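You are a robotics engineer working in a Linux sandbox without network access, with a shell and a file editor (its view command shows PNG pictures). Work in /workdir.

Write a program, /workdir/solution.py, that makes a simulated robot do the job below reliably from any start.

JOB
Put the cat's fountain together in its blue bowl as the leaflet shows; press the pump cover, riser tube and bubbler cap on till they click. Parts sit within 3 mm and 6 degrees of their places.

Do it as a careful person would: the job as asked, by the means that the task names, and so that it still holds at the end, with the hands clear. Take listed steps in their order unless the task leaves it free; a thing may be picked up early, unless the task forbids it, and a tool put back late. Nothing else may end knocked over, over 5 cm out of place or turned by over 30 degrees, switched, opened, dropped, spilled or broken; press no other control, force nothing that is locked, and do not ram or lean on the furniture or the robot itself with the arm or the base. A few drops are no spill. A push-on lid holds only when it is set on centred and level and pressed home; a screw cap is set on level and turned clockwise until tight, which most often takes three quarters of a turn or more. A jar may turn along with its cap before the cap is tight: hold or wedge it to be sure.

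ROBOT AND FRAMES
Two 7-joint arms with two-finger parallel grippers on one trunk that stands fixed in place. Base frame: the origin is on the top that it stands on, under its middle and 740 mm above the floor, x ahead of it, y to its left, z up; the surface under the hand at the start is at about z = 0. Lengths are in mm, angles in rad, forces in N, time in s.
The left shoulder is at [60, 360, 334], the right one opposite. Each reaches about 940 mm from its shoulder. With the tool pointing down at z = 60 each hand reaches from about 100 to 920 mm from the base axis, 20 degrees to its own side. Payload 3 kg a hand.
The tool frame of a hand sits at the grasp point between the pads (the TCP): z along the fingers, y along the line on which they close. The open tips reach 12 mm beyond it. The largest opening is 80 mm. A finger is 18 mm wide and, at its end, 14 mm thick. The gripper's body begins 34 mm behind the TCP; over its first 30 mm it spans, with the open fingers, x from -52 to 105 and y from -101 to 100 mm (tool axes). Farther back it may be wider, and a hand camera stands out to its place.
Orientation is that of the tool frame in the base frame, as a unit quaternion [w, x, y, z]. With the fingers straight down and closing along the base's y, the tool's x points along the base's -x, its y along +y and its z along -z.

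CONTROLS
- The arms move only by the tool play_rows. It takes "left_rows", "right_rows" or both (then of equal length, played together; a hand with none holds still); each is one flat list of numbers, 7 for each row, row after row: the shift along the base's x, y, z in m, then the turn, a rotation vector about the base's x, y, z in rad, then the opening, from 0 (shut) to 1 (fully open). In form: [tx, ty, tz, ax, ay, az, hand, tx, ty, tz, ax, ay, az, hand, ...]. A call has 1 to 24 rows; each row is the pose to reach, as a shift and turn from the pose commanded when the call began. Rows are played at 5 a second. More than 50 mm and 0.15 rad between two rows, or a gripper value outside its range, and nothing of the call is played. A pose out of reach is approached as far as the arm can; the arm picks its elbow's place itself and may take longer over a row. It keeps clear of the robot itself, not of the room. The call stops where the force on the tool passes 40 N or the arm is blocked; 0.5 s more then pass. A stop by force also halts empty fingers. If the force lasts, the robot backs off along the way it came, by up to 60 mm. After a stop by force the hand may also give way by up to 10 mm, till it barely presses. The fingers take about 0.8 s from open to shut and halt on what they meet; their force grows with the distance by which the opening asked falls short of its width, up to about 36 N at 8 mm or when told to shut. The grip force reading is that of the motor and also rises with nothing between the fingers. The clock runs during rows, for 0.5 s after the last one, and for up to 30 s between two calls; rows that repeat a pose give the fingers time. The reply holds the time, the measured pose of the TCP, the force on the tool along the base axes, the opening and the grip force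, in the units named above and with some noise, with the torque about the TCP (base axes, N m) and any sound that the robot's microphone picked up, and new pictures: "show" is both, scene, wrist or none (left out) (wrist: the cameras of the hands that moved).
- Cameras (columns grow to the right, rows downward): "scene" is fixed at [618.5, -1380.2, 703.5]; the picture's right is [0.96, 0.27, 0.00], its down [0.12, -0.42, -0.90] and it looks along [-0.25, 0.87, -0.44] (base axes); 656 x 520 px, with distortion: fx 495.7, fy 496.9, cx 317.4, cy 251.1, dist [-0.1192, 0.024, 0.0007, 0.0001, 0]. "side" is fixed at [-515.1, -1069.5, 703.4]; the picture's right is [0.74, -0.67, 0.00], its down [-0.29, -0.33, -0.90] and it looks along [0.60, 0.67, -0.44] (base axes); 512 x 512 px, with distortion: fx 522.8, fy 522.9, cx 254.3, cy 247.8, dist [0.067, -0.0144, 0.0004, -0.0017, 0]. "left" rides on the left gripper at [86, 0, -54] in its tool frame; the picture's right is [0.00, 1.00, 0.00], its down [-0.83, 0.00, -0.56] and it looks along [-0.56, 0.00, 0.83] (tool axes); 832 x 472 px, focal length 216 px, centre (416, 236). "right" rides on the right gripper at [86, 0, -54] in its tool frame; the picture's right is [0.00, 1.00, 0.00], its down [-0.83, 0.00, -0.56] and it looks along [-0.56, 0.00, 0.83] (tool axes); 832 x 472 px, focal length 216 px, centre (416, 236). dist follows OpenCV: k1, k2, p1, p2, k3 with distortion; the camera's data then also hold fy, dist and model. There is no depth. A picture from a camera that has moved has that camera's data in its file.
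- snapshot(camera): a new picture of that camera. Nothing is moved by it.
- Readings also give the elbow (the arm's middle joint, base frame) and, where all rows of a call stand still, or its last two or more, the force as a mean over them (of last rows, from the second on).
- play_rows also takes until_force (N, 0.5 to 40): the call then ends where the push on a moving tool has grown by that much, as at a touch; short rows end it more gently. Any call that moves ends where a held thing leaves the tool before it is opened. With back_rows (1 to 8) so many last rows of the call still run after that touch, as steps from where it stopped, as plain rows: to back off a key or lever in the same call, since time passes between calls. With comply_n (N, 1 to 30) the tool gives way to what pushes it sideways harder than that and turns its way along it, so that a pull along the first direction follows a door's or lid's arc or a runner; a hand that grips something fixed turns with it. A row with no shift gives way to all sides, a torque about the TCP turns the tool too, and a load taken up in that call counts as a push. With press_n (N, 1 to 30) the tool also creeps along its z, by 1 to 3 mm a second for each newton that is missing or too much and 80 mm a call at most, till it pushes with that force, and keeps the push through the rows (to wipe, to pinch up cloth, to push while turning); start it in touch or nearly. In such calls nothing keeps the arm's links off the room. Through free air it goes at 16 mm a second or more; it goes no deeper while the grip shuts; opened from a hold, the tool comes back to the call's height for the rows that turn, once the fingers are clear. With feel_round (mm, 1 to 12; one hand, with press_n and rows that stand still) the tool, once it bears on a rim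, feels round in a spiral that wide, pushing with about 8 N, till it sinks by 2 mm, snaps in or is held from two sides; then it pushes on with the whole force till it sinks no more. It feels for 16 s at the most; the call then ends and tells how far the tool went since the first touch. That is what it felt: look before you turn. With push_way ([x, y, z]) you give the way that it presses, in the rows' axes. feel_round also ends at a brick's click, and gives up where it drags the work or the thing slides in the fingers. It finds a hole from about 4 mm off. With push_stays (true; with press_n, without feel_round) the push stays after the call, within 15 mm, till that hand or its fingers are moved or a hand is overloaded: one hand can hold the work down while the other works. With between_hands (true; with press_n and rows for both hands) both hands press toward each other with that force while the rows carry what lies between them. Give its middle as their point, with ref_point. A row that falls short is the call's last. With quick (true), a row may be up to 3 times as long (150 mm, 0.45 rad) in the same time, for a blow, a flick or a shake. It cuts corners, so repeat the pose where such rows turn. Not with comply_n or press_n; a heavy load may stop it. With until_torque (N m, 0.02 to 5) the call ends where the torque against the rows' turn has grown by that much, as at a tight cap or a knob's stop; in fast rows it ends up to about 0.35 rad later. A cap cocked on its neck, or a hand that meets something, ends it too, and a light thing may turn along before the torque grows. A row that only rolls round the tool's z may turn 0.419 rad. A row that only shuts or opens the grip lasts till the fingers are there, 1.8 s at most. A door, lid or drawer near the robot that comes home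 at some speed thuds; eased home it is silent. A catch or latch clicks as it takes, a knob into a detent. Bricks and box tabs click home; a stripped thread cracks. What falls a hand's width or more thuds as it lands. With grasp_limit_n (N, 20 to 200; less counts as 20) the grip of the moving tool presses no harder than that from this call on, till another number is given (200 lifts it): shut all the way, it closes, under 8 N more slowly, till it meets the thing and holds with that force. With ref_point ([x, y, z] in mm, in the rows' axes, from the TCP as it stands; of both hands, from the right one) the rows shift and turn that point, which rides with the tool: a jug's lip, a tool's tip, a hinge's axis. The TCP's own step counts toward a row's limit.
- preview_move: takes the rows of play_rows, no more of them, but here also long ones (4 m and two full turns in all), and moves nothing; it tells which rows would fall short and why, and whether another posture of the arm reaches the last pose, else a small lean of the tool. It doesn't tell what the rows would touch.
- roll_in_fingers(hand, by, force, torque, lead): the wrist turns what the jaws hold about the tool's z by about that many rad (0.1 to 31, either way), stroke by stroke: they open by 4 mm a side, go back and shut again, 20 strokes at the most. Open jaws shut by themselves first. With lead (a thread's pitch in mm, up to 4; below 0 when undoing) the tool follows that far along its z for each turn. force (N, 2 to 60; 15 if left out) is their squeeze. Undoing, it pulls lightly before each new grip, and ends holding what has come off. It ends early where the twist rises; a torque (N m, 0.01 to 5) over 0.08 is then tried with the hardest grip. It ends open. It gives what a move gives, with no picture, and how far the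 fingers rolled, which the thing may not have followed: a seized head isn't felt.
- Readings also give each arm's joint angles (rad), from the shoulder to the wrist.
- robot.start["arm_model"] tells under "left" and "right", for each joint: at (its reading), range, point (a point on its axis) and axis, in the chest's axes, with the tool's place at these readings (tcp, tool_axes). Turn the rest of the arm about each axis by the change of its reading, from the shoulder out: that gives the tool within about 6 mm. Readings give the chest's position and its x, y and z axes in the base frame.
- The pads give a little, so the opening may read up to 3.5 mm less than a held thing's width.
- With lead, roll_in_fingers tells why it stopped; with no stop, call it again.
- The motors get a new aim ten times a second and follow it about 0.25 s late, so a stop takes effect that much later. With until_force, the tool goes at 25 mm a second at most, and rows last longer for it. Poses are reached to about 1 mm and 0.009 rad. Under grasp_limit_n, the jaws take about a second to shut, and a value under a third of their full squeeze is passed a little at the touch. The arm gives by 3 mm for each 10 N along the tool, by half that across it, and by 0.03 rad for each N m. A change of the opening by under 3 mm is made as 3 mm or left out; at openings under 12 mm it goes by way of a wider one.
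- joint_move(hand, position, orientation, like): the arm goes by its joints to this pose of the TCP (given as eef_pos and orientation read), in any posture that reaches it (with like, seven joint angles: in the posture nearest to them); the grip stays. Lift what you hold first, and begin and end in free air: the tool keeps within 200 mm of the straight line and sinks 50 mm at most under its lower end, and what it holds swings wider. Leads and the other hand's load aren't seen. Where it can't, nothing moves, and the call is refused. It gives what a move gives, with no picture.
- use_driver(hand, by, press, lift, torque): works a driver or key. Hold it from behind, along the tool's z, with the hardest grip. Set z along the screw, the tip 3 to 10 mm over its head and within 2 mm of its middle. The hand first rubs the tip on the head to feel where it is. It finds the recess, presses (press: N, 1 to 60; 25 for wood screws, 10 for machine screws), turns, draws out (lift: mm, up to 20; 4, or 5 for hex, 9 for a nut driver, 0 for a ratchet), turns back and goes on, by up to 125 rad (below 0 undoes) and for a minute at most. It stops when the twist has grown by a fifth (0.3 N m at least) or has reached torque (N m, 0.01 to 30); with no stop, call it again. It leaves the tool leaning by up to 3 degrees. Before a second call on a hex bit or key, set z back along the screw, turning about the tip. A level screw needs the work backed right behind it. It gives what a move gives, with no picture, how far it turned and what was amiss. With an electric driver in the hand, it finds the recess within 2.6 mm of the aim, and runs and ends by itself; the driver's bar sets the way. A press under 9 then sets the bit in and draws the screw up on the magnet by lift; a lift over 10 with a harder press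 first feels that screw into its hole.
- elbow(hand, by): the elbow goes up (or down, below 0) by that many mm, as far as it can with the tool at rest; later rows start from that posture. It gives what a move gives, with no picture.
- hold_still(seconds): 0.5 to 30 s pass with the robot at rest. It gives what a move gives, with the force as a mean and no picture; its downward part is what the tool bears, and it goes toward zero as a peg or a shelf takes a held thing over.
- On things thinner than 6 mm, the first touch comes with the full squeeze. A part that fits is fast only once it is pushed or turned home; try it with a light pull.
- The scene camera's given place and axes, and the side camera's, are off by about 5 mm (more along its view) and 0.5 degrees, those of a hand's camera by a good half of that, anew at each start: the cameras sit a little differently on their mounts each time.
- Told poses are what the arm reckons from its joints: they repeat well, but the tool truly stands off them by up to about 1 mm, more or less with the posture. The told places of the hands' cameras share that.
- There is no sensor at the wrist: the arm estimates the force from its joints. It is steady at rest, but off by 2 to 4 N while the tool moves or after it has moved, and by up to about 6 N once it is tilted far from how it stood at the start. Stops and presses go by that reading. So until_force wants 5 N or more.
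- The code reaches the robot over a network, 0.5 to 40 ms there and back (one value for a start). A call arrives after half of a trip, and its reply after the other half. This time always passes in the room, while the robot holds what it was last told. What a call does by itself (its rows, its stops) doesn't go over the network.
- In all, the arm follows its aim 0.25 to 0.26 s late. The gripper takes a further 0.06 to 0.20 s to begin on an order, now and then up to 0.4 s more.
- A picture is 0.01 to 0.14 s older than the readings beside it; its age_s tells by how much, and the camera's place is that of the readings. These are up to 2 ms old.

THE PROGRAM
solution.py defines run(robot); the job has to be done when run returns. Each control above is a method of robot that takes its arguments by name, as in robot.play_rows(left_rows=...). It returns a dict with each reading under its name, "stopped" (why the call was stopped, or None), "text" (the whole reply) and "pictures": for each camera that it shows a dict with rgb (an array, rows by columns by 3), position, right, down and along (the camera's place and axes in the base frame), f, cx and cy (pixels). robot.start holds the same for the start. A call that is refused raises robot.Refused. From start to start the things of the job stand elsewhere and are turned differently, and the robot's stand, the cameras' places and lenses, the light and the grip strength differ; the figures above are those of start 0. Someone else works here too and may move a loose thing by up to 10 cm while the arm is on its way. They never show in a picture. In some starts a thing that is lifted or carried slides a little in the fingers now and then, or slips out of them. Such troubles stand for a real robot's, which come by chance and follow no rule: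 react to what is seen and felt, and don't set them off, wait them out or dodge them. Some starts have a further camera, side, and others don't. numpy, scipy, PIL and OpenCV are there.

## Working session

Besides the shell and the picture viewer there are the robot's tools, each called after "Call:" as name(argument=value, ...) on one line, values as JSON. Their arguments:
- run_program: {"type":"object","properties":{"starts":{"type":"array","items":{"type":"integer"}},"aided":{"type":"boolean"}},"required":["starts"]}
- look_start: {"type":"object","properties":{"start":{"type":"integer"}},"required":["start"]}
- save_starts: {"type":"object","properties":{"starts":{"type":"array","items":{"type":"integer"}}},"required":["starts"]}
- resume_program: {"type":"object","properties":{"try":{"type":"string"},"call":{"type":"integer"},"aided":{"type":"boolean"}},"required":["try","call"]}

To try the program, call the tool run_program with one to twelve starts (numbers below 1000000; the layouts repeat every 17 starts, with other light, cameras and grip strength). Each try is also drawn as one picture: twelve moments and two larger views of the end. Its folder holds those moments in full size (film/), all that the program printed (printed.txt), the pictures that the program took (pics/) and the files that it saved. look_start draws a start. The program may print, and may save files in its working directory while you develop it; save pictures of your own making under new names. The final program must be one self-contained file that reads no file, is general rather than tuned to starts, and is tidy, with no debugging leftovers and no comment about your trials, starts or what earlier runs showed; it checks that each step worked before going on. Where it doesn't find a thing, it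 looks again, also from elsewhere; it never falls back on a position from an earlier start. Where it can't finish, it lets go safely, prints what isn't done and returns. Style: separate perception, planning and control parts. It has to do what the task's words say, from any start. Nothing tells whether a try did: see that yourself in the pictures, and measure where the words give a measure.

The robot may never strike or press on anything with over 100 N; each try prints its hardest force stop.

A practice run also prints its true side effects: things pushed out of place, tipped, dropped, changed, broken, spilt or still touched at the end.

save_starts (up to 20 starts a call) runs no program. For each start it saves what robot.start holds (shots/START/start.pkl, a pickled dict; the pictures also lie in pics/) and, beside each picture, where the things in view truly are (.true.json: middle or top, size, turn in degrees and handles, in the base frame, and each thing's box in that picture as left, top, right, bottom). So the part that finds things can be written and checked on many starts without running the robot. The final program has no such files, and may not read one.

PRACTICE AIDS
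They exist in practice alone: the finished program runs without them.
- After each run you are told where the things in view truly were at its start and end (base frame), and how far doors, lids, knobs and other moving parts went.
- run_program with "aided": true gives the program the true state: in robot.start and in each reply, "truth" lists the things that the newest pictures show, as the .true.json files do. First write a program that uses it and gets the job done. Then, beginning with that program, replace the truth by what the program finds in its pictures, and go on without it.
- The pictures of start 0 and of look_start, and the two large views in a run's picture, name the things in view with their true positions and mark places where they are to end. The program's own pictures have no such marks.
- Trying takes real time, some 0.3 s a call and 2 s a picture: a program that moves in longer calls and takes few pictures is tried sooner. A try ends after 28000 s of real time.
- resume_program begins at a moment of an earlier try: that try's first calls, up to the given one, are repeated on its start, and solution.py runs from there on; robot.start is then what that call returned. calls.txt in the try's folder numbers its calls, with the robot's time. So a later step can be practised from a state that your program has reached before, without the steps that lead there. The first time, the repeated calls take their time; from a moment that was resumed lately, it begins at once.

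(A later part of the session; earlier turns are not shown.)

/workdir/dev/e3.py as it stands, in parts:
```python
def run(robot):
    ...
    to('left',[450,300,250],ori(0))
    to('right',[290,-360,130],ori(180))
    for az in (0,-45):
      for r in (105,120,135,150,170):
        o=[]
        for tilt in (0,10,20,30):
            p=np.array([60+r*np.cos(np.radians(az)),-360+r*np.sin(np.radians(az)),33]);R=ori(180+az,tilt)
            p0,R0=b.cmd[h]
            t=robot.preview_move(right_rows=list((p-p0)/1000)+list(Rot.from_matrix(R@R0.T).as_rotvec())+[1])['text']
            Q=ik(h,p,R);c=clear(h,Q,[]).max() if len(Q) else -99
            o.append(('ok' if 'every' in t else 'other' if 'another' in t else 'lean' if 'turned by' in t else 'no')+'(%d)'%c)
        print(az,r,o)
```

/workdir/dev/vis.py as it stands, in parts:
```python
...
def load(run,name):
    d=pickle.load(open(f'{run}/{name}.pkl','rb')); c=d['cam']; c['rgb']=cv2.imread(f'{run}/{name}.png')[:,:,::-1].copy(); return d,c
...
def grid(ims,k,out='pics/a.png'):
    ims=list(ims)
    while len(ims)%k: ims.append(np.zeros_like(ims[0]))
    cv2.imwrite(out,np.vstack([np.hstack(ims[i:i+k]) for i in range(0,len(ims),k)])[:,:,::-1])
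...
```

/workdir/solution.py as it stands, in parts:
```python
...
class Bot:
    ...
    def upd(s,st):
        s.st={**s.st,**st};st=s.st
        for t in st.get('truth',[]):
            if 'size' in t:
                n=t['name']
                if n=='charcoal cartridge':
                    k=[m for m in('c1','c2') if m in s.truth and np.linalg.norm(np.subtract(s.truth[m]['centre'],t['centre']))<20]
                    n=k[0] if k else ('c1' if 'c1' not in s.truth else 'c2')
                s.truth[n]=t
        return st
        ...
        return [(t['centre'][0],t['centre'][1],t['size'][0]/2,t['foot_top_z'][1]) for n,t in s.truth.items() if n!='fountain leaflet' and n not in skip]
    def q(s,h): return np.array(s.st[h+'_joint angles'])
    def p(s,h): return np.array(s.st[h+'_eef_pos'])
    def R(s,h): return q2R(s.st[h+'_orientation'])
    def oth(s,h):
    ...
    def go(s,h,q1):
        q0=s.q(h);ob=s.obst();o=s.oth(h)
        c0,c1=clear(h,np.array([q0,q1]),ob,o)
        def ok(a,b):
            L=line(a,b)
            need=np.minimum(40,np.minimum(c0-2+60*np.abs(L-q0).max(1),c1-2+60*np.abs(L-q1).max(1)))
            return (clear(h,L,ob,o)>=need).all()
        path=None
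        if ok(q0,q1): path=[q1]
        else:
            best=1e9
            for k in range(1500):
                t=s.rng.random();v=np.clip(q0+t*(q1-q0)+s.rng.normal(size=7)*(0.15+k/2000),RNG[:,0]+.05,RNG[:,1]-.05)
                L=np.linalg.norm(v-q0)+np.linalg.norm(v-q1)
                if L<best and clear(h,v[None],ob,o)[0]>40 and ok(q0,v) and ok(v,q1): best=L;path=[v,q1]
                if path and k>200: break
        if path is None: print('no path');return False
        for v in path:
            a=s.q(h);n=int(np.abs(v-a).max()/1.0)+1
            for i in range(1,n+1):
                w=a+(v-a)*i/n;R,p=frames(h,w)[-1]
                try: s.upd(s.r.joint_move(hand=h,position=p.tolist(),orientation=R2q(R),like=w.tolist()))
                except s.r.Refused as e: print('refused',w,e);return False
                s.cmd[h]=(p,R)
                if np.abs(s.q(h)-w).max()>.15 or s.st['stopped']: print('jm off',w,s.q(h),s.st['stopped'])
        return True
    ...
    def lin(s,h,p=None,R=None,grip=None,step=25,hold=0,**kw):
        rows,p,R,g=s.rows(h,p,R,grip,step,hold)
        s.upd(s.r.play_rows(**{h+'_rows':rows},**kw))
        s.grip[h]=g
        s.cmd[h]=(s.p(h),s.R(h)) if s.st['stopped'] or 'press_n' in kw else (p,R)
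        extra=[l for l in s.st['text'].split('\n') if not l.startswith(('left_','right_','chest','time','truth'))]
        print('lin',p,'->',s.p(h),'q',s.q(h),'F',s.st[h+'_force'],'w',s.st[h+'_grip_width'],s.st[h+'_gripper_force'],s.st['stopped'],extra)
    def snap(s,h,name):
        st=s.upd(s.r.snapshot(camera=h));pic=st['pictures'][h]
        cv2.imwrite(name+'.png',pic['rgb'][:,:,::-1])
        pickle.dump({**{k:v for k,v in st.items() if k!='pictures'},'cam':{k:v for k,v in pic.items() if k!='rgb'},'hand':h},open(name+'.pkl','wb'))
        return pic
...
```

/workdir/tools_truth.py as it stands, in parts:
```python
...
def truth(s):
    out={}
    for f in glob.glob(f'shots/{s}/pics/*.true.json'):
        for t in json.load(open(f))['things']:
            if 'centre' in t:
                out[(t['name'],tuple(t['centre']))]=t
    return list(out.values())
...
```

```bash
cd /workdir; mkdir -p src; cat > src/a_head.py <<'E'
"""Assemble the cat fountain in its bowl, in the order of the leaflet.

The right arm does the work and sees with its hand camera.  The file has five parts:
the catalogue of parts, perception, planning, control, and the job that ties them together.
Lengths are in mm, angles in rad and forces in N, in the base frame unless said otherwise.
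"""
import re
from dataclasses import dataclass, field, replace

import cv2
import numpy as np
from scipy.optimize import least_squares
from scipy.spatial.transform import Rotation

UP = np.array([0.0, 0.0, 1.0])


class Trouble(Exception):
    """A step did not go as it should."""


def turn_about(axis, angle):
    """Rotation matrices about x, y or z (axis 0, 1, 2) for an angle or an array of angles."""
    angle = np.asarray(angle, float)
    i, j = (axis + 1) % 3, (axis + 2) % 3
    matrix = np.zeros(angle.shape + (3, 3))
    matrix[..., axis, axis] = 1.0
    matrix[..., i, i] = matrix[..., j, j] = np.cos(angle)
    matrix[..., j, i] = np.sin(angle)
    matrix[..., i, j] = -np.sin(angle)
    return matrix


def unit(vectors):
    return vectors / np.maximum(np.linalg.norm(vectors, axis=-1, keepdims=True), 1e-9)


@dataclass(frozen=True, eq=False)
class Pose:
    """A frame: its origin, and its axes as the columns of a matrix."""
    at: np.ndarray
    axes: np.ndarray = field(default_factory=lambda: np.eye(3))

    def to_outer(self, points):
        return np.asarray(points, float) @ self.axes.T + self.at

    def to_inner(self, points):
        return (np.asarray(points, float) - self.at) @ self.axes

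    def carrying(self, inner):
        """The outer pose of a frame that is given in this one."""
        return Pose(self.to_outer(inner.at), self.axes @ inner.axes)

    def inverse(self):
        return Pose(-self.at @ self.axes, self.axes.T)

    def shifted(self, shift):
        return Pose(self.at + shift, self.axes)

    def moved(self, shift, turn):
        """Shifted, and turned about its own origin by a rotation vector, in outer axes."""
        return Pose(self.at + shift, Rotation.from_rotvec(turn).as_matrix() @ self.axes)

    def step_to(self, other):
        """The shift and the rotation vector that lead to another pose."""
        return other.at - self.at, Rotation.from_matrix(other.axes @ self.axes.T).as_rotvec()

    def line_to(self, other, spacing):
        """Poses along the straight way to another pose, without this one."""
        shift, turn = self.step_to(other)
        count = int(max(np.linalg.norm(shift) / spacing, np.linalg.norm(turn) / 0.12)) + 1
        return [self.moved(shift * k / count, turn * k / count) for k in range(1, count + 1)]


def tool_axes(heading, lean=0.0, roll=0.0):
    """Axes of a tool that points down, with its camera looking along the heading.

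    A positive lean swings the fingers towards the heading and lowers the camera;
    the roll then raises one end of the gripper's body.
    """
    return turn_about(2, heading) @ turn_about(1, np.pi - lean) @ turn_about(0, roll)
E
cat > src/d_plan.py <<'E'


# ======================================================================================
# Planning
# ======================================================================================

class Kinematics:
    """Closed-form kinematics of one arm; its posture is left free by sampling the last joint."""
    UPPER_ARM = np.array([82.5, 0.0, 316.0])
    FOREARM = np.array([-82.5, 0.0, 384.0])
    WRIST_TO_TCP = np.array([-88.0, 0.0, 207.0])

    def __init__(self, model, chest):
        self.shoulder = np.add(model["point"][0], chest)
        self.low, self.high = np.array(model["range"]).T
        self.signs = np.ones(7)
        self.signs[::2] = np.sign(model["axis"][0][2])

    def links(self, joints):
        """Axes and origin of the seven links, for an array of postures."""
        angles = np.asarray(joints, float) * self.signs
        axes = [turn_about(2, angles[..., 0])]
        for k in range(1, 7):
            axes.append(axes[-1] @ turn_about(1 if k % 2 else 2, angles[..., k]))
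        elbow = self.shoulder + axes[2] @ self.UPPER_ARM
        wrist = elbow + axes[3] @ self.FOREARM
        shoulder = np.broadcast_to(self.shoulder, elbow.shape)
        tcp = wrist + axes[5] @ self.WRIST_TO_TCP
        return list(zip(axes, [shoulder, shoulder, elbow, elbow, wrist, wrist, tcp]))

    def tool(self, joints):
        axes, at = self.links(joints)[-1]
        return Pose(at, axes)

    def room_in_joints(self, joints):
        return np.minimum(joints - self.low, self.high - joints).min(axis=-1)

    def postures(self, pose, samples=160):
        """Postures within the joint ranges that bring the tool to a pose."""
        q7 = np.linspace(self.low[6], self.high[6], samples) * self.signs[6]
        wrist_axes = pose.axes @ turn_about(2, -q7)
        to_shoulder = self.shoulder - pose.at + wrist_axes @ self.WRIST_TO_TCP
        seen = np.einsum("nji,nj->ni", wrist_axes, to_shoulder)
        upper, fore = np.linalg.norm(self.UPPER_ARM), np.linalg.norm(self.FOREARM)
        kink = np.arctan2(*self.UPPER_ARM[::2]) - np.arctan2(*self.FOREARM[::2])
        found = []
        with np.errstate(invalid="ignore"):
            q4 = kink + np.arccos(((seen ** 2).sum(1) - upper ** 2 - fore ** 2) / (2 * upper * fore))
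            wanted = -(turn_about(1, -q4) @ self.UPPER_ARM + self.FOREARM)
            spread = np.arccos(wanted[:, 2] / np.hypot(seen[:, 0], seen[:, 2]))
            for wrist_side in (1, -1):
                q6 = np.arctan2(-seen[:, 0], seen[:, 2]) + wrist_side * spread
                q6 = (q6 + np.pi / 2) % (2 * np.pi) - np.pi / 2
                bent = np.einsum("nij,nj->ni", turn_about(1, q6), seen)
                q5 = np.angle(np.exp(1j * (np.arctan2(wanted[:, 1], wanted[:, 0])
                                           - np.arctan2(bent[:, 1], bent[:, 0]))))
                arm = wrist_axes @ turn_about(1, -q6) @ turn_about(2, -q5) @ turn_about(1, -q4)
                for side in (1, -1):
                    q1 = np.arctan2(side * arm[:, 1, 2], side * arm[:, 0, 2])
                    q2 = side * np.arccos(arm[:, 2, 2])
                    q3 = np.arctan2(side * arm[:, 2, 1], -side * arm[:, 2, 0])
                    found.append(np.c_[q1, q2, q3, q4, q5, q6, q7] * self.signs)
        found = np.vstack(found)
        return found[self.room_in_joints(found) > 0]


def box_edges(low, high, spacing):
    """Points along the edges of a box."""
    ticks = [np.linspace(a, b, int((b - a) / spacing) + 2) for a, b in zip(low, high)]
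    points = np.stack(np.meshgrid(*ticks), -1).reshape(-1, 3)
    on_face = np.isclose(points, low) | np.isclose(points, high)
    return points[on_face.sum(1) >= 2]


FINGER_TIP = 11.0
FULL_OPENING = 80.0
HAND_POINTS = np.vstack([
    box_edges((-19, -102, -115), (19, 102, -36), 10),
    np.linspace((0, -102, -36), (0, 102, -36), 15),
    box_edges((-53, -16, -85), (-28, 16, -46), 25),
    box_edges((-13, -13, -13), (13, 13, 13), 15) @ turn_about(1, 0.593) + (93, 0, -66),
    np.linspace((30, 0, -90), (78, 0, -66), 5),
])
FINGER_BOXES = [((-9, 0, -6), (9, 14, FINGER_TIP)), ((-9, 8, -14), (9, 20, -6)),
                ((-10, 11, -36), (10, 26, -14))]
FINGER_POINTS = np.vstack([box_edges(low, high, 12) for low, high in FINGER_BOXES])

# Balls that cover the arm: link, centre in the link's frame, radius.
ARM_BALLS = np.array([
    (0, 0, 0, -160, 62), (0, 0, -10, -110, 62), (0, 0, -45, -60, 60), (0, 0, -72, 0, 64),
    (1, 0, 72, 0, 64), (1, 0, 45, 60, 60), (1, 0, 10, 110, 60), (1, 0, 0, 170, 60),
    (2, -82, 0, -100, 56), (2, -55, 30, -50, 56), (2, 0, 55, 0, 58),
    (3, 0, -55, 0, 58), (3, -55, -30, 55, 56), (3, -82, 0, 100, 56),
    (4, 0, 0, -230, 57), (4, 0, 30, -190, 46), (4, 0, 75, -130, 36), (4, 0, 85, -70, 38),
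    (4, 0, 80, 0, 54), (4, 0, 35, 0, 54),
    (5, 0, -5, 0, 54), (5, -45, 0, 0, 54), (5, -88, 0, -30, 52), (5, -88, 0, 20, 50),
    (6, 0, 0, -140, 50), (6, 0, -70, -132, 28)], float)


def hand_points(opening):
    """Points on the gripper, in the tool frame."""
    finger = FINGER_POINTS + (0, opening / 2, 0)
    return np.vstack([HAND_POINTS, finger, finger * (1, -1, 1)])


def arm_balls(kinematics, joints):
    links = kinematics.links(joints)
    return np.stack([links[int(link)][0] @ centre + links[int(link)][1]
                     for link, *centre, _ in ARM_BALLS], axis=-2)


def solid(x, y, radius, top, bottom=-100.0):
    """An upright cylinder, as a row of the obstacle table."""
    return x, y, -1000.0, radius, bottom, top


def gap_to_rings(points, rings):
    """Distance from each point to the nearest upright ring (x, y, inner, outer, bottom, top)."""
    x, y, inner, outer, bottom, top = np.asarray(rings, np.float32).T
    points = points.astype(np.float32)[..., None, :]
    out = np.hypot(points[..., 0] - x, points[..., 1] - y)
    across = np.maximum(inner - out, out - outer)
    upward = np.maximum(bottom - points[..., 2], points[..., 2] - top)
    gaps = np.hypot(np.maximum(across, 0), np.maximum(upward, 0))
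    return (gaps + np.minimum(np.maximum(across, upward), 0)).min(axis=-1)


@dataclass
class Surroundings:
    """What an arm must keep clear of, and the shape that it has meanwhile."""
    rings: list
    leaflet_x: float
    other_arm: np.ndarray
    hand: np.ndarray


class Planner:
    """Postures and collision-free ways for one arm."""
    LEAFLET_HEIGHT = 270.0
    LEAFLET_NORMAL = np.array([-0.87, 0.0, 0.49])
    MAST = [solid(0, 0, 60, 130), solid(-40, 0, 50, 400), solid(-100, 0, 50, 950)]
    TRAVEL_GAP = 30.0

    def __init__(self, kinematics):
        self.kinematics = kinematics
        x, y, _ = kinematics.shoulder
        self.foot = [solid(x + 5.5, y + 6.2, 96.5, 161, 32), solid(x, y, 80, 40),
                     solid(x - 60, y, 100, 100)]
        self.random = np.random.default_rng(0)

    def _gap_to_room(self, points, around):
        leaflet = np.maximum((points - (around.leaflet_x, 0, 0)) @ self.LEAFLET_NORMAL,
                             points[..., 2] - self.LEAFLET_HEIGHT)
        things = gap_to_rings(points, around.rings + self.MAST)
        return np.minimum(np.minimum(things, leaflet), points[..., 2])

    def hand_gaps(self, poses, around):
        """For each tool pose, the hand's gap to the room and to the arm's foot."""
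        points = np.stack([pose.to_outer(around.hand) for pose in poses])
        return self._gap_to_room(points, around).min(1), gap_to_rings(points, self.foot).min(1)

    def arm_gaps(self, joints, around):
        """For each posture, the gap of the links to all else, and of the hand to the upper arm."""
        balls, radii, link = arm_balls(self.kinematics, joints), ARM_BALLS[:, 4], ARM_BALLS[:, 0]
        axes, at = self.kinematics.links(joints)[-1]
        hand = around.hand[::4] @ axes.transpose(0, 2, 1) + at[:, None]
        outer, wrist, root = link >= 2, link >= 5, link <= 1

        def between(points, sizes, centres, centre_sizes):
            spans = np.linalg.norm(points[:, :, None] - centres[..., None, :, :], axis=-1)
            return (spans - centre_sizes - np.reshape(sizes, (-1, 1))).min(axis=(1, 2))

        return np.min([
            (self._gap_to_room(balls[:, outer], around) - radii[outer]).min(1),
            (gap_to_rings(balls[:, outer], self.foot) - radii[outer]).min(1),
            between(balls[:, wrist], radii[wrist], balls[:, root], radii[root]) - 10,
            between(hand, 0, balls[:, root], radii[root]) - 10,
            between(balls[:, outer], radii[outer], around.other_arm, 110.0),
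        ], axis=0)

    def gaps(self, joints, around):
        """For each posture, the smallest gap of all."""
        axes, at = self.kinematics.links(joints)[-1]
        points = around.hand @ axes.transpose(0, 2, 1) + at[:, None]
        return np.min([self._gap_to_room(points, around).min(1),
                       gap_to_rings(points, self.foot).min(1),
                       self.arm_gaps(joints, around)], axis=0)

    def posture_for(self, poses, around, near):
        """The best posture at the first pose from which the arm can follow the others.

        Returns its merit and its joints, or None.
        """
        chain = [self.kinematics.postures(poses[0])]
        steady = np.ones(len(chain[0]), bool)
        for pose in poses[1:]:
            options = self.kinematics.postures(pose)
            if not len(options) or not len(chain[0]):
                return None
            change = np.linalg.norm(chain[-1][:, None] - options, axis=-1)
            steady &= change.min(1) < 0.8
            chain.append(options[change.argmin(1)])
        chain = np.stack(chain, 1)[steady]
        room = self.kinematics.room_in_joints(chain).min(1)
        merit = (100 * np.minimum(room, 0.25) - 10 * np.abs(chain[:, 0, 1])
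                 - 3 * np.linalg.norm(chain[:, 0] - near, axis=1))
        best = [k for k in np.argsort(-merit)[:60:2] if room[k] > 0.02]
        if not best:
            return None
        gaps = self.arm_gaps(chain[best].reshape(-1, 7), around).reshape(len(best), -1).min(1)
        merit = np.where(gaps > 0, merit[best] + 0.7 * np.minimum(gaps, 30), -np.inf)
        k = merit.argmax()
        return (merit[k], chain[best[k], 0]) if gaps[k] > 0 else None

    def route(self, start, goal, around):
        """Postures to pass on a clear way between two postures, or None."""
        ends = np.array([start, goal])
        end_gaps = self.gaps(ends, around)

        def clear(a, b):
            count = int(np.abs(a - b).max() / 0.04) + 2
            for way in (np.linspace(a, b, 5), np.linspace(a, b, count)):
                leeway = 50 * np.abs(way[:, None] - ends).max(-1) + end_gaps - 2
                if (self.gaps(way, around) < np.minimum(leeway.min(1), self.TRAVEL_GAP)).any():
                    return False
            return True

        way = [start, goal] if clear(start, goal) else self._grow_trees(start, goal, clear)
        return way and self._shorten(way, clear)[1:]

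    def _grow_trees(self, start, goal, clear):
        """Grow a tree of clear steps from each end until the two can be joined."""
        trees = [[[start]], [[goal]]]
        for attempt in range(1200):
            mine, other = trees[attempt % 2], trees[1 - attempt % 2]
            aim = start + self.random.random() * (goal - start)
            aim += self.random.normal(size=7) * (0.3 + attempt / 600)
            aim = np.clip(aim, self.kinematics.low + 0.08, self.kinematics.high - 0.08)
            branch = min(mine, key=lambda way: np.linalg.norm(way[-1] - aim))
            step = aim - branch[-1]
            tip = branch[-1] + step * min(1.0, 0.7 / np.linalg.norm(step))
            if not clear(branch[-1], tip):
                continue
            mine.append(branch + [tip])
            facing = min(other, key=lambda way: np.linalg.norm(way[-1] - tip))
            if clear(tip, facing[-1]):
                way = mine[-1] + facing[::-1]
                return way[::-1] if attempt % 2 else way
        return None

    @staticmethod
    def _shorten(way, clear):
        kept, k = [way[0]], 0
        while k < len(way) - 1:
            k = next((j for j in range(len(way) - 1, k + 1, -1) if clear(way[k], way[j])), k + 1)
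            kept.append(way[k])
        return kept
E
cat > src/e_control.py <<'E'


# ======================================================================================
# Control
# ======================================================================================

class Arm:
    """Moves one arm and keeps its latest readings."""

    def __init__(self, robot, side, readings):
        self.robot, self.side, self.readings = robot, side, readings
        self.kinematics = Kinematics(robot.start["arm_model"][side], robot.start["chest position"])
        self.opening = self.width

    def _reading(self, name):
        return np.array(self.readings[f"{self.side}_{name}"], float)

    @property
    def joints(self):
        return self._reading("joint angles")

    @property
    def width(self):
        return float(self._reading("grip_width"))

    @property
    def force(self):
        return self._reading("force")

    @property
    def pose(self):
        turn = Rotation.from_quat(np.roll(self._reading("orientation"), -1))
        return Pose(self._reading("eef_pos"), turn.as_matrix())

    def _rows(self, poses):
        here, grip = self.pose, float(np.clip(self.opening / FULL_OPENING, 0, 1))
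        rows = [np.r_[shift / 1000, turn, grip] for shift, turn in map(here.step_to, poses)]
        return {f"{self.side}_rows": np.concatenate(rows).tolist()}

    def _note(self, reply):
        self.readings.update(reply)
        return reply

    def play(self, poses, **options):
        """Lead the tool through poses, one row each."""
        return self._note(self.robot.play_rows(**self._rows(poses), **options))

    def can_follow(self, poses):
        """Whether the arm can follow these poses from its present posture."""
        return "fall short" not in self.robot.preview_move(**self._rows(poses))["text"]

    def move_straight(self, pose, spacing=20.0, **options):
        return self.play(self.pose.line_to(pose, spacing), **options)

    def move_joints(self, joints):
        """Go straight in joint space, in pieces short enough to keep the way known."""
        start = self.joints
        pieces = int(np.abs(joints - start)[:6].max() / 1.0) + 1
        for posture in np.linspace(start, joints, pieces + 1)[1:]:
            pose = self.kinematics.tool(posture)
            turn = np.roll(Rotation.from_matrix(pose.axes).as_quat(), 1)
            reply = self._note(self.robot.joint_move(
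                hand=self.side, position=pose.at.tolist(), orientation=turn.tolist(),
                like=posture.tolist()))
            if reply["stopped"]:
                raise Trouble(f"the {self.side} arm was stopped on its way: {reply['stopped']}")

    def set_opening(self, opening, **options):
        self.opening = opening
        return self.play([self.pose], **options)

    def snapshot(self):
        return self.robot.snapshot(camera=self.side)["pictures"][self.side]
E
cat > dev/rec.py <<'E'


# ---- development only: recorder ----
import pickle, time
np.set_printoptions(precision=2, suppress=True, linewidth=170)
class Recorder:
    def __init__(s, robot):
        s._r = robot; s.start = robot.start; s.Refused = robot.Refused; s.n = 0; s.state = {}; s.truth = {}; s.tag = ''; s.log = []; s.shots = []
        s._upd(robot.start)
    def _upd(s, r):
        s.state.update({k: v for k, v in r.items() if k.startswith(('left_', 'right_', 'time'))})
        for t in r.get('truth', []):
            if 'size' in t:
                n = t['name']
                if n == 'charcoal cartridge':
                    ks = [m for m in ('c1', 'c2') if m in s.truth]
                    d = [np.linalg.norm(np.subtract(s.truth[m]['centre'], t['centre'])) for m in ks]
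                    n = 'c%d' % (len(ks) + 1) if len(ks) < 2 and min(d + [99]) > 20 else ks[int(np.argmin(d))]
                s.truth[n] = t
    def __getattr__(s, name):
        f = getattr(s._r, name)
        def call(**kw):
            s.n += 1
            try: r = f(**kw)
            except s.Refused as e:
                s.log.append((s.n, name, 'REFUSED %s' % e)); s._flush(); raise
            s._upd(r)
            if name == 'snapshot':
                pic = r['pictures'][kw['camera']]
                nm = 's%03d_%s' % (s.n, s.tag or kw['camera'])
                cv2.imwrite(nm + '.png', pic['rgb'][:, :, ::-1])
                pickle.dump({**s.state, 'truth': r.get('truth'), 'cam': {k: v for k, v in pic.items() if k != 'rgb'}, 'hand': kw['camera']}, open(nm + '.pkl', 'wb'))
                s.log.append((s.n, name, nm))
            else:
                h = kw.get('hand') or ('left' if 'left_rows' in kw else 'right')
                extra = [l for l in r['text'].split('\n') if not l.startswith(('left_', 'right_', 'chest', 'time', 'truth', 'right joints allow', 'left joints allow'))]
                opts = {k: v for k, v in kw.items() if k not in ('left_rows', 'right_rows', 'hand', 'position', 'orientation', 'like')}
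                st = s.state
                s.log.append((s.n, name, h[0], 't', st['time'], st[h + '_eef_pos'], 'q', np.round(st[h + '_joint angles'], 2).tolist(), 'F', st[h + '_force'], 'w', st[h + '_grip_width'], st[h + '_gripper_force'], opts or '', r['stopped'] or '', extra or ''))
            s._flush()
            return r
        return call
    def _flush(s):
        with open('log.txt', 'a') as f:
            for l in s.log: print(*l, file=f)
        s.log = []
E
cat > build.py <<'E'
import sys,glob
fs=sorted(glob.glob('src/*.py'))+sys.argv[1:]
open('solution.py','w').write(''.join(open(f).read() for f in fs))
E
cat > dev/e5.py <<'E'

def run(robot):
    robot=Recorder(robot);rd=dict(robot.start)
    A={s:Arm(robot,s,rd) for s in('left','right')};P={s:Planner(A[s].kinematics) for s in A}
    T=robot.truth
    def around(s):
        o=A['left' if s=='right' else 'right']
        return Surroundings([solid(*t['centre'][:2],t['size'][0]/2,t['foot_top_z'][1]) for n,t in T.items() if n!='fountain leaflet'],505,arm_balls(o.kinematics,o.joints),hand_points(80))
    def go(s,poses,gap=8):
        ar=around(s);g,f=P[s].hand_gaps(poses,ar)
        o=[P[s].posture_for([p],ar,A[s].joints) for p,a,b in zip(poses,g,f) if a>gap and b>3];o=[x for x in o if x]
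        if not o: print('no posture');return False
        q=max(o,key=lambda x:x[0])[1];t=time.time();way=P[s].route(A[s].joints,q,ar)
        if not way: print('no way',q);return False
        try:
            for w in way: A[s].move_joints(w)
        except robot.Refused as e: print('refused',w,P[s].gaps(w[None],ar));return False
        return True
    go('left',[Pose(np.array([400,300,250.]),tool_axes(0))])
    a=A['right'];c=np.r_[T['fountain bowl']['centre'][:2],0]
    go('right',[Pose(c+[0,0,95],tool_axes(np.pi))])
    q=a.joints;print(q)
    for z in (95,50):
        a.move_straight(Pose(c+[0,0,z],a.pose.axes));q=a.joints
        for d in ([0,1.2,-1.2,-2.4,-3.6] if z>60 else [0,1.2,-1.2]):
            w=q.copy();w[6]+=d
            if a.kinematics.room_in_joints(w)<.02 or P['right'].hand_gaps([a.kinematics.tool(w)],around('right'))[1]<5: continue
            a.move_joints(w);robot.tag='bowl';a.snapshot()
        a.move_joints(q)
    a.move_straight(Pose(c+[0,0,100],a.pose.axes))
    for n in ['impeller','foam sleeve','c2','bubbler cap','riser tube','filter holder','drinking disc','pump motor','spout cup','pump cover']:
        t=T[n];c=np.r_[t['centre'][:2],t['foot_top_z'][1]];robot.tag=n.split()[-1]
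        for lean,back,up in ((0,0,22),(0,-65,45),(25,25,45)):
            if n=='filter holder': up+=25
            ps=[Pose(c+[0,0,up]-back*np.array([np.cos(y),np.sin(y),0]),tool_axes(y,np.radians(lean))) for y in np.radians(np.arange(0,360,30))]
            if go('right',ps): a.snapshot()
E
python3 build.py dev/rec.py dev/e5.py
```

```text
(no output)
```

Call:
run_program(starts=[6], aided=true)

```text
start 6: the program ran to its end; ended at 158 s after 120 calls; force stops 0; side effects: none; picture: runs/008_start6/film.png
truly, at the start (base frame, mm): fountain bowl middle [311.0, -349.0, 30.0], turned -90.0 degrees; pump motor middle [268.0, -153.0, 11.0], turned -87.0 degrees; impeller middle [167.0, -494.0, 18.0], turned -110.0 degrees; foam sleeve middle [213.0, -579.0, 13.0], turned -87.0 degrees; filter holder middle [375.0, -560.0, 11.0], turned -65.0 degrees; charcoal cartridge middle [129.0, -559.0, 8.0], turned -75.0 degrees; charcoal cartridge middle [177.0, -726.0, 8.0], turned -99.0 degrees; drinking disc middle [394.0, -135.0, 11.0], turned -94.0 degrees; spout cup middle [141.0, -66.0, 14.0], turned -77.0 degrees; pump cover middle [151.0, -191.0, 15.0], turned -125.0 degrees; riser tube middle [402.0, -712.0, 35.0], turned -120.0 degrees; bubbler cap middle [205.0, -779.0, 8.0], turned -102.0 degrees; fountain leaflet middle [607.0, -278.0, 133.0], turned -90.0 degrees; impeller stand middle [167.0, -494.0, 6.0], turned -110.0 degrees
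truly, at the end (base frame, mm): fountain bowl middle [311.0, -349.0, 30.0], turned -90.0 degrees; pump motor middle [268.0, -153.0, 11.0], turned -87.0 degrees; impeller middle [167.0, -494.0, 18.0], turned -110.0 degrees; foam sleeve middle [213.0, -579.0, 13.0], turned -87.0 degrees; filter holder middle [375.0, -560.0, 11.0], turned -65.0 degrees; charcoal cartridge middle [129.0, -559.0, 8.0], turned -75.0 degrees; charcoal cartridge middle [177.0, -726.0, 8.0], turned -99.0 degrees; drinking disc middle [394.0, -135.0, 11.0], turned -94.0 degrees; spout cup middle [141.0, -66.0, 14.0], turned -77.0 degrees; pump cover middle [83.0, -212.0, 15.0], turned -122.0 degrees; riser tube middle [402.0, -712.0, 35.0], turned -120.0 degrees; bubbler cap middle [205.0, -779.0, 8.0], turned -102.0 degrees; white clothespin middle [235.0, 15.0, 8.0], turned 14.0 degrees; yellow t-shirt middle [416.0, 261.0, 2.0], its own corners (two of the hem, then the upper outer ends) [[166.0, 398.0, 2.0], [207.0, 67.0, 2.0], [561.0, 24.0, 3.0], [499.0, 525.0, 3.0]], the middle of its top edge [617.0, 285.0, 2.0], 100% lying open; fountain leaflet middle [607.0, -278.0, 133.0], turned -90.0 degrees; folded blue t-shirt middle [448.0, 672.0, 31.0], turned -89.0 degrees
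[-2.23 -0.24  2.11  2.69 -2.58 -0.39 -0.63]
refused [ 2.37 -0.75 -1.67  2.91 -1.    1.05 -2.42] [59.23]
```

```bash
cd /workdir; R=runs/008_start6; ls $R/*.pkl | xargs -n1 basename | tr '\n' ' '; grep -n -B2 -A2 REFUSED $R/log.txt | cut -c1-200; head -22 $R/log.txt | cut -c1-170; python3 -c "
from dev.vis import *
import glob
R='$R'
ims=[]
for f in sorted(glob.glob(R+'/s*_bowl.pkl'))[::2]:
    d,c=load(R,f.split('/')[-1][:-4]); ims.append(c['rgb'])
grid(ims,2)
"
```

```text
s009_bowl.pkl s011_bowl.pkl s013_bowl.pkl s015_bowl.pkl s019_bowl.pkl s021_bowl.pkl s023_bowl.pkl s029_impeller.pkl s033_impeller.pkl s037_impeller.pkl s040_sleeve.pkl s043_sleeve.pkl s046_sleeve.pkl s049_c2.pkl s052_c2.pkl s056_c2.pkl s059_cap.pkl s061_cap.pkl s064_cap.pkl s067_tube.pkl s069_tube.pkl s071_tube.pkl s074_holder.pkl s076_holder.pkl s079_holder.pkl s083_disc.pkl s085_disc.pkl s088_disc.pkl s091_motor.pkl s095_motor.pkl s099_motor.pkl s103_cup.pkl s106_cup.pkl s110_cup.pkl s115_cover.pkl s118_cover.pkl 118-118 snapshot s118_cover
119-119 joint_move r t 157.6 [311.4, -77.4, 142.8] q [1.92, -0.31, -1.24, 2.83, -1.81, 0.42, -2.71] F [0.5, -0.1, -0.7] w 79.9 0.0   ['head pan, tilt: [-0.611, 1.093]']
120:120 joint_move REFUSED it found no way there; nothing moved
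1 joint_move l t 1.9 [529.6, 190.9, 345.5] q [0.73, -0.18, -0.31, 2.24, -0.28, 1.05, 0.64] F [0.5, 0.0, -0.6] w 79.9 0.0   ['head pan, tilt: [-0.611, 1.093]']
2 joint_move l t 3.6 [400.1, 300.4, 249.7] q [0.86, -0.66, -0.73, 2.79, -0.52, 0.96, 0.57] F [0.9, -0.2, -0.5] w 79.9 0.0   ['head pan, tilt: [-0.611, 1.093]']
3 joint_move r t 5.5 [220.9, -852.3, 354.0] q [-1.74, -0.32, 0.55, 2.48, -0.78, 0.56, -1.27] F [-1.5, -0.5, 2.1] w 79.9 0.0   ['head pan, tilt: [-0.611, 1.093]']
4 joint_move r t 7.4 [456.6, -739.6, 297.5] q [-2.0, -0.27, 1.17, 2.43, -1.52, 0.17, -1.04] F [0.1, -0.3, 0.6] w 79.9 0.0   ['head pan, tilt: [-0.611, 1.093]']
5 joint_move r t 9.2 [494.6, -504.3, 176.7] q [-2.3, -0.32, 1.8, 2.4, -2.16, -0.29, -0.87] F [1.1, -0.8, 0.2] w 79.9 0.0   ['head pan, tilt: [-0.611, 1.093]']
6 joint_move r t 10.4 [310.7, -348.7, 95.0] q [-2.23, -0.24, 2.11, 2.69, -2.58, -0.39, -0.63] F [1.6, -1.3, 0.4] w 79.9 0.1   ['head pan, tilt: [-0.611, 1.093]']
7 play_rows r t 11.2 [311.6, -349.3, 94.6] q [-2.24, -0.24, 2.12, 2.68, -2.57, -0.39, -0.64] F [1.0, -0.9, 0.8] w 79.9 0.0   ['head pan, tilt: [-0.611, 1.093]']
8 joint_move r t 12.0 [311.5, -349.2, 94.7] q [-2.18, -0.26, 2.05, 2.7, -2.51, -0.4, -0.71] F [1.0, -0.8, 0.3] w 79.9 0.0   ['head pan, tilt: [-0.611, 1.093]']
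9 snapshot s009_bowl
10 joint_move r t 14.5 [311.5, -349.5, 94.6] q [-2.19, -0.26, 2.05, 2.7, -2.52, -0.4, 0.49] F [0.4, -0.9, -0.1] w 79.9 0.0   ['head pan, tilt: [-0.611, 1.093]']
11 snapshot s011_bowl
12 joint_move r t 18.5 [311.9, -349.9, 94.4] q [-2.23, -0.24, 2.11, 2.68, -2.57, -0.39, -1.84] F [0.4, 0.1, 0.3] w 79.9 0.0   ['head pan, tilt: [-0.611, 1.093]']
13 snapshot s013_bowl
14 joint_move r t 20.9 [311.5, -349.4, 94.7] q [-2.2, -0.25, 2.08, 2.69, -2.55, -0.39, -3.07] F [1.3, -0.9, 0.7] w 79.9 0.1   ['head pan, tilt: [-0.611, 1.093]']
15 snapshot s015_bowl
16 joint_move r t 24.9 [311.7, -350.0, 94.4] q [-2.15, -0.28, 2.0, 2.7, -2.46, -0.41, -0.77] F [0.0, 0.5, -0.2] w 79.9 0.1   ['head pan, tilt: [-0.611, 1.093]']
17 play_rows r t 26.0 [310.2, -348.6, 50.5] q [-2.55, -0.33, 2.35, 2.75, -2.16, -0.28, -1.14] F [0.1, -0.4, 0.2] w 79.9 0.0   ['head pan, tilt: [-0.611, 1.093]']
18 joint_move r t 26.9 [309.5, -348.1, 50.7] q [-2.55, -0.32, 2.35, 2.75, -2.15, -0.27, -1.14] F [0.4, -0.7, -0.3] w 79.9 0.1   ['head pan, tilt: [-0.611, 1.093]']
19 snapshot s019_bowl
20 joint_move r t 29.2 [309.4, -348.7, 50.1] q [-2.48, -0.35, 2.27, 2.77, -2.06, -0.3, -0.04] F [1.1, -1.0, 0.0] w 79.9 0.0   ['head pan, tilt: [-0.611, 1.093]']
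21 snapshot s021_bowl
22 joint_move r t 33.2 [309.3, -348.3, 50.6] q [-2.54, -0.33, 2.34, 2.75, -2.16, -0.27, -2.33] F [1.7, -1.2, 1.0] w 79.9 0.0   ['head pan, tilt: [-0.611, 1.093]']
```

View /workdir/pics/a.png

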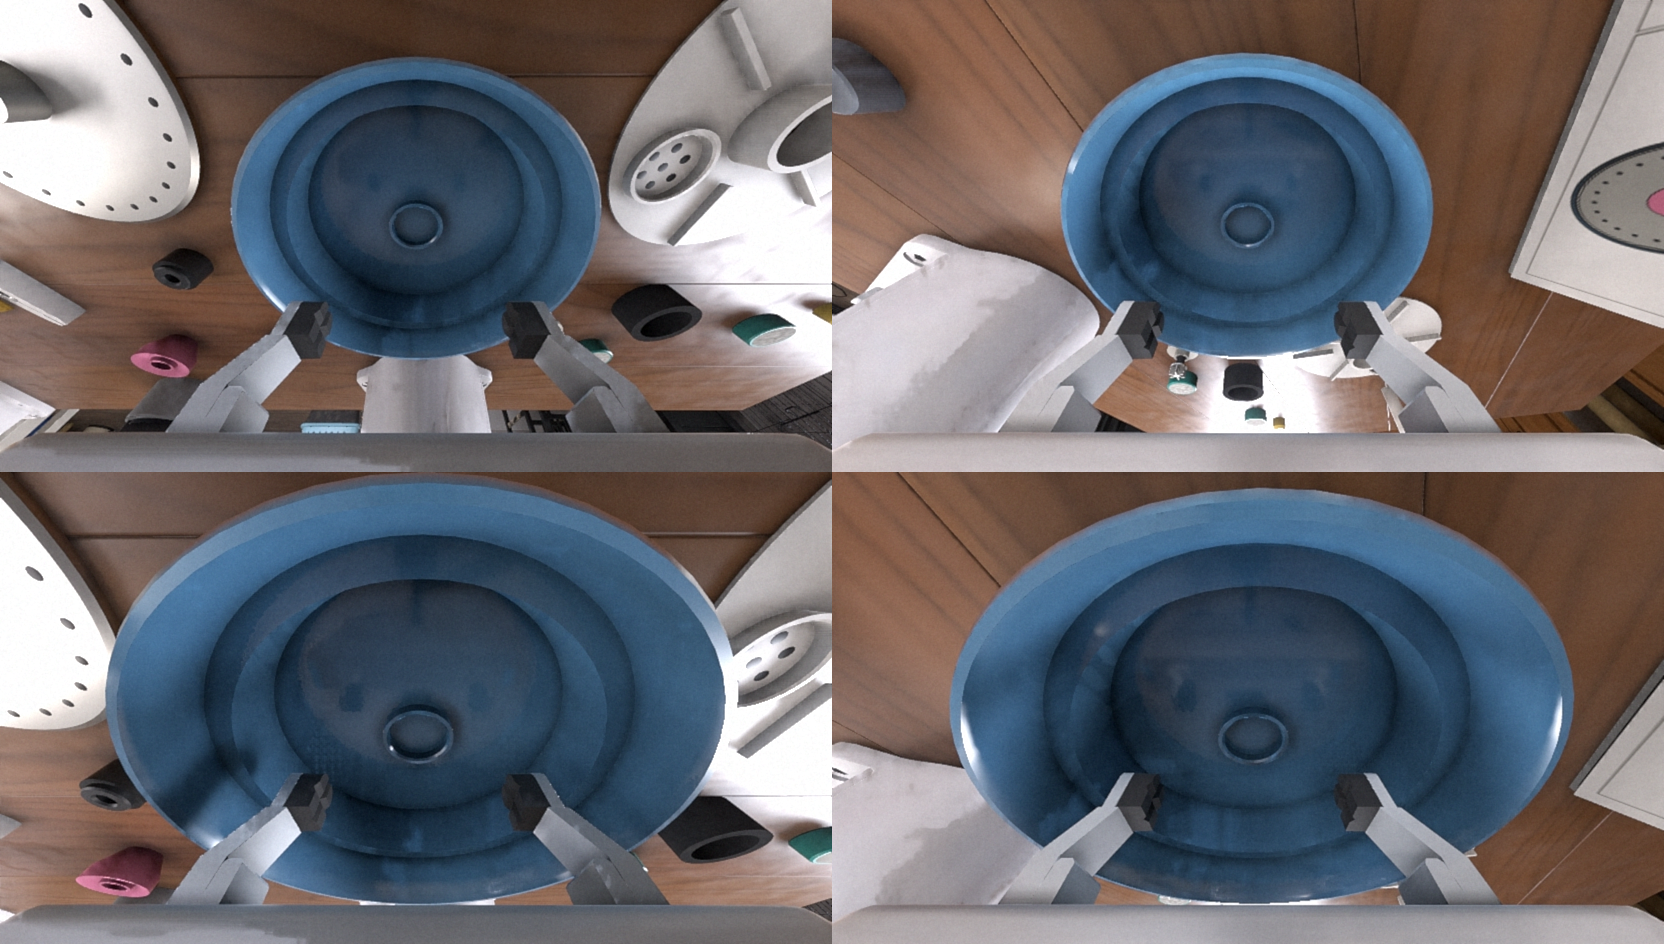

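```bash
cd /workdir
cat > dev/core0.py <<'E'
exec(open('src/a_head.py').read())
import pickle,glob
np.set_printoptions(precision=2,suppress=True,linewidth=170)
def loadraw(f):
    d=pickle.load(open(f,'rb'));c=d['cam'];c['rgb']=cv2.imread(f[:-4]+'.png')[:,:,::-1].copy();return d,c
def campose(c,m):
    A=Rotation.from_matrix(np.column_stack([c['right'],c['down'],c['along']])).as_matrix()
    return Pose(np.array(c['position']),A).carrying(Pose(m[:3],Rotation.from_rotvec(m[3:6]/100).as_matrix()))
def project(c,m,P):
    v=campose(c,m).to_inner(P);return v[...,:2]/v[...,2:]*c['f']+[c['cx']-.5,c['cy']-.5]
def sample(im,uv):
    sh=uv.shape[:-1];u=uv.reshape(-1,2).astype(np.float32);n=len(u);w=1000;u=np.vstack([u,np.zeros((-n%w,2),np.float32)]).reshape(-1,w,2)
    return cv2.remap(im,u[...,0],u[...,1],cv2.INTER_CUBIC,borderMode=cv2.BORDER_REPLICATE).reshape(-1,*im.shape[2:])[:n].reshape(sh+im.shape[2:])
def circ(xy,r,z,a): return np.stack(np.broadcast_arrays(xy[0]+r*np.cos(a),xy[1]+r*np.sin(a),z+0*a),-1)
E
cat > dev/geo1.py <<'E'
exec(open('dev/core0.py').read())
fs=sorted(glob.glob('runs/008_start6/s*_bowl.pkl'));V=[loadraw(f)[1] for f in fs]
a=np.linspace(0,2*np.pi,240,endpoint=False)
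x=np.r_[np.zeros(6),311,-349,92,60]
for it,rng in enumerate((14,6,3,2)):
    obs=[]
    for c in V:
        im=c['rgb'].astype(np.float32);bl=cv2.GaussianBlur((im[...,2]-im[...,0])/(im[...,2]+im[...,0]+20),(0,0),.7)
        uv=project(c,x,circ(x[6:8],x[8],x[9],a));n=unit(project(c,x,circ(x[6:8],x[8]+.1,x[9],a))-uv);t=unit(np.roll(uv,1,0)-np.roll(uv,-1,0));nn=np.c_[t[:,1],-t[:,0]];n=nn*np.sign((nn*n).sum(1))[:,None]
        o=np.arange(-rng,rng+.01,.1);g=-(sample(bl,uv[:,None]+n[:,None]*(o+.5)[:,None])-sample(bl,uv[:,None]+n[:,None]*(o-.5)[:,None]))
        k=g.argmax(1);ok=(g.max(1)>.05)&(uv[:,1]>3)&(uv[:,1]<415)&~((uv[:,1]>290)&(np.abs(np.abs(uv[:,0]-416)-90-(uv[:,1]-290)*.8)<55))
        obs.append((c,a[ok],(uv+n*o[k][:,None])[ok],n[ok]))
    def res(x): return np.concatenate([((project(c,x,circ(x[6:8],x[8],x[9],aa))-p)*n).sum(1) for c,aa,p,n in obs]+[x[:3]/10,x[3:6],[(x[9]-60)*3]])
    s=least_squares(res,x,loss='cauchy',f_scale=.4);x=s.x
    print(x,np.median(np.abs(s.fun)),len(s.fun))
for c,aa,p,n in obs:
    r=least_squares(lambda d:((project(c,x,circ(x[6:8]+d[:2],x[8],x[9]+d[2],aa))-p)*n).sum(1),np.zeros(3),loss='cauchy',f_scale=.4);print(r.x,np.median(np.abs(r.fun)))
np.save('dev/m6.npy',x)
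E
python3 dev/geo1.py
```

```text
[  21.83    4.46    5.41    0.96  -15.25   21.26  311.46 -348.15   94.41   60.  ] 0.7724430951018701 1006
[   1.04    1.41    4.07    0.56   -0.77   -0.16  311.34 -348.09   94.28   60.  ] 0.4824829917266866 452
[   1.19    3.38    4.92    0.95   -0.87   -0.12  311.42 -348.09   92.43   60.  ] 0.3697188095647243 241
[   1.32    4.33    5.07    1.62   -1.     -0.1   311.44 -348.09   91.28   60.  ] 0.37852536255113034 372
[-0.2   0.01 -0.03] 0.41593687731029316
[-0.07 -0.02 -0.05] 0.23513327916720744
[ 0.45  1.48 -0.16] 0.3290344665039474
[ 0.86 -0.74  0.09] 0.29832618706069386
[ 1.49 -0.16  0.08] 0.24277470085126918
[ 0.93 -0.17 -0.35] 0.06656250934369556
[-0.07  1.38  0.21] 0.21872554809979017
```

```bash
cd /workdir; cat > dev/geo1.py <<'E'
exec(open('dev/core0.py').read())
from scipy.ndimage import gaussian_filter1d
def strength(c,uv,n,o):
    im=c['rgb'].astype(np.float32);t=np.c_[-n[:,1],n[:,0]]
    pr=sum(sample(im,uv[:,None]+n[:,None]*o[:,None]+t[:,None]*k) for k in(-1,0,1))/3
    st=o[1]-o[0]
    return np.linalg.norm(gaussian_filter1d(pr,.5/st,axis=1,order=1,mode='nearest'),axis=-1)/st
def normals(c,m,xy,r,z,a):
    uv=project(c,m,circ(xy,r,z,a));t=unit(project(c,m,circ(xy,r,z,a+.01))-uv);return uv,np.c_[t[:,1],-t[:,0]]
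def seen(uv): return (uv[:,1]>3)&(uv[:,1]<415)&(uv[:,0]>3)&(uv[:,0]<828)&~((uv[:,1]>290)&(np.abs(np.abs(uv[:,0]-416)-105-np.maximum(uv[:,1]-330,0)*1.)<35+(uv[:,1]-290)*.25))
def gn(res,x,x0,sig,sc,it=8):
    for _ in range(it):
        r=res(x);J=np.stack([(res(x+1e-3*e)-r)/1e-3 for e in np.eye(len(x))],1);w=1/(1+(r/sc)**2)
        x=x-np.linalg.solve(J.T@(J*w[:,None])+np.diag(1/sig**2),J.T@(w*r)+(x-x0)/sig**2)
    return x,r
if __name__=='__main__':
    fs=sorted(glob.glob('runs/008_start6/s*_bowl.pkl'));V=[loadraw(f)[1] for f in fs]
    a=np.linspace(0,2*np.pi,240,endpoint=False)
    x0=x=np.r_[np.zeros(6),311,-349,92,60];sig=np.array([3,3,3,.5,.5,.5,5,5,.3,.1])*.5
    for it,rng in enumerate((14,10,6,3,2,2)):
        obs=[]
        for c in V:
            uv,n=normals(c,x,x[6:8],x[8],x[9],a);o=np.arange(-rng,rng+.01,.1);g=strength(c,uv,n,o)
            k=g.argmax(1);ok=(g.max(1)>6)&seen(uv)&(k>0)&(k<len(o)-1)
            obs.append((c,a[ok],(uv+n*o[k][:,None])[ok],n[ok]))
        res=lambda x:np.concatenate([((project(c,x,circ(x[6:8],x[8],x[9],aa))-p)*n).sum(1) for c,aa,p,n in obs])
        x,r=gn(res,x,x0,sig,rng/5);print(x,np.median(np.abs(r)),len(r))
    for c,aa,p,n in obs:
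        r=least_squares(lambda d:((project(c,x,circ(x[6:8]+d[:2],x[8],x[9]+d[2],aa))-p)*n).sum(1),np.zeros(3),loss='cauchy',f_scale=.4);print(r.x,np.median(np.abs(r.fun)))
    np.save('dev/m6.npy',x)
    ims=[]
    for c,aa,p,n in obs[3:5]:
        im=cv2.resize(c['rgb'],None,fx=2,fy=2,interpolation=cv2.INTER_CUBIC)
        for u in project(c,x,circ(x[6:8],x[8],x[9],aa)): cv2.circle(im,tuple(np.int32(np.round(u*2+.5))),1,(255,0,0),-1)
        ims.append(im[:860,150:1550])
    cv2.imwrite('pics/a.png',np.vstack(ims)[:,:,::-1])
E
python3 dev/geo1.py
```

```text
[  -0.74   -3.51   -0.15   -1.1     0.26   -0.89  311.8  -348.45   93.19   60.  ] 2.4289345287074586 1151
[  -0.58   -3.29   -0.04   -0.92    0.1    -0.37  311.73 -348.41   92.96   60.  ] 1.7447708027610331 1143
[  -0.72   -2.5     0.05   -0.4     0.06   -0.23  311.56 -348.37   92.63   60.  ] 1.1328338860869334 1132
[  -0.48   -1.92    0.53   -0.07   -0.13   -0.13  311.49 -348.39   92.06   60.  ] 0.7975981933612664 1082
[  -0.43   -1.87    0.55   -0.05   -0.15   -0.12  311.49 -348.4    92.02   60.  ] 0.6958219867767899 1031
[  -0.43   -1.86    0.55   -0.04   -0.15   -0.12  311.49 -348.4    92.02   60.  ] 0.6982365501102044 1033
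[ 0.08 -0.63 -0.3 ] 0.5523361752580336
[ 0.51  0.34 -0.02] 0.3064559127455918
[ 0.56 -0.09 -0.23] 0.4734913189745851
[ 0.29  0.72 -0.04] 0.3265441733432083
[-0.06 -0.    0.  ] 0.17817272165010245
[ 0.16 -0.02 -0.04] 0.3958449623539826
[ 0.12 -0.    0.07] 0.2655082006863264
```

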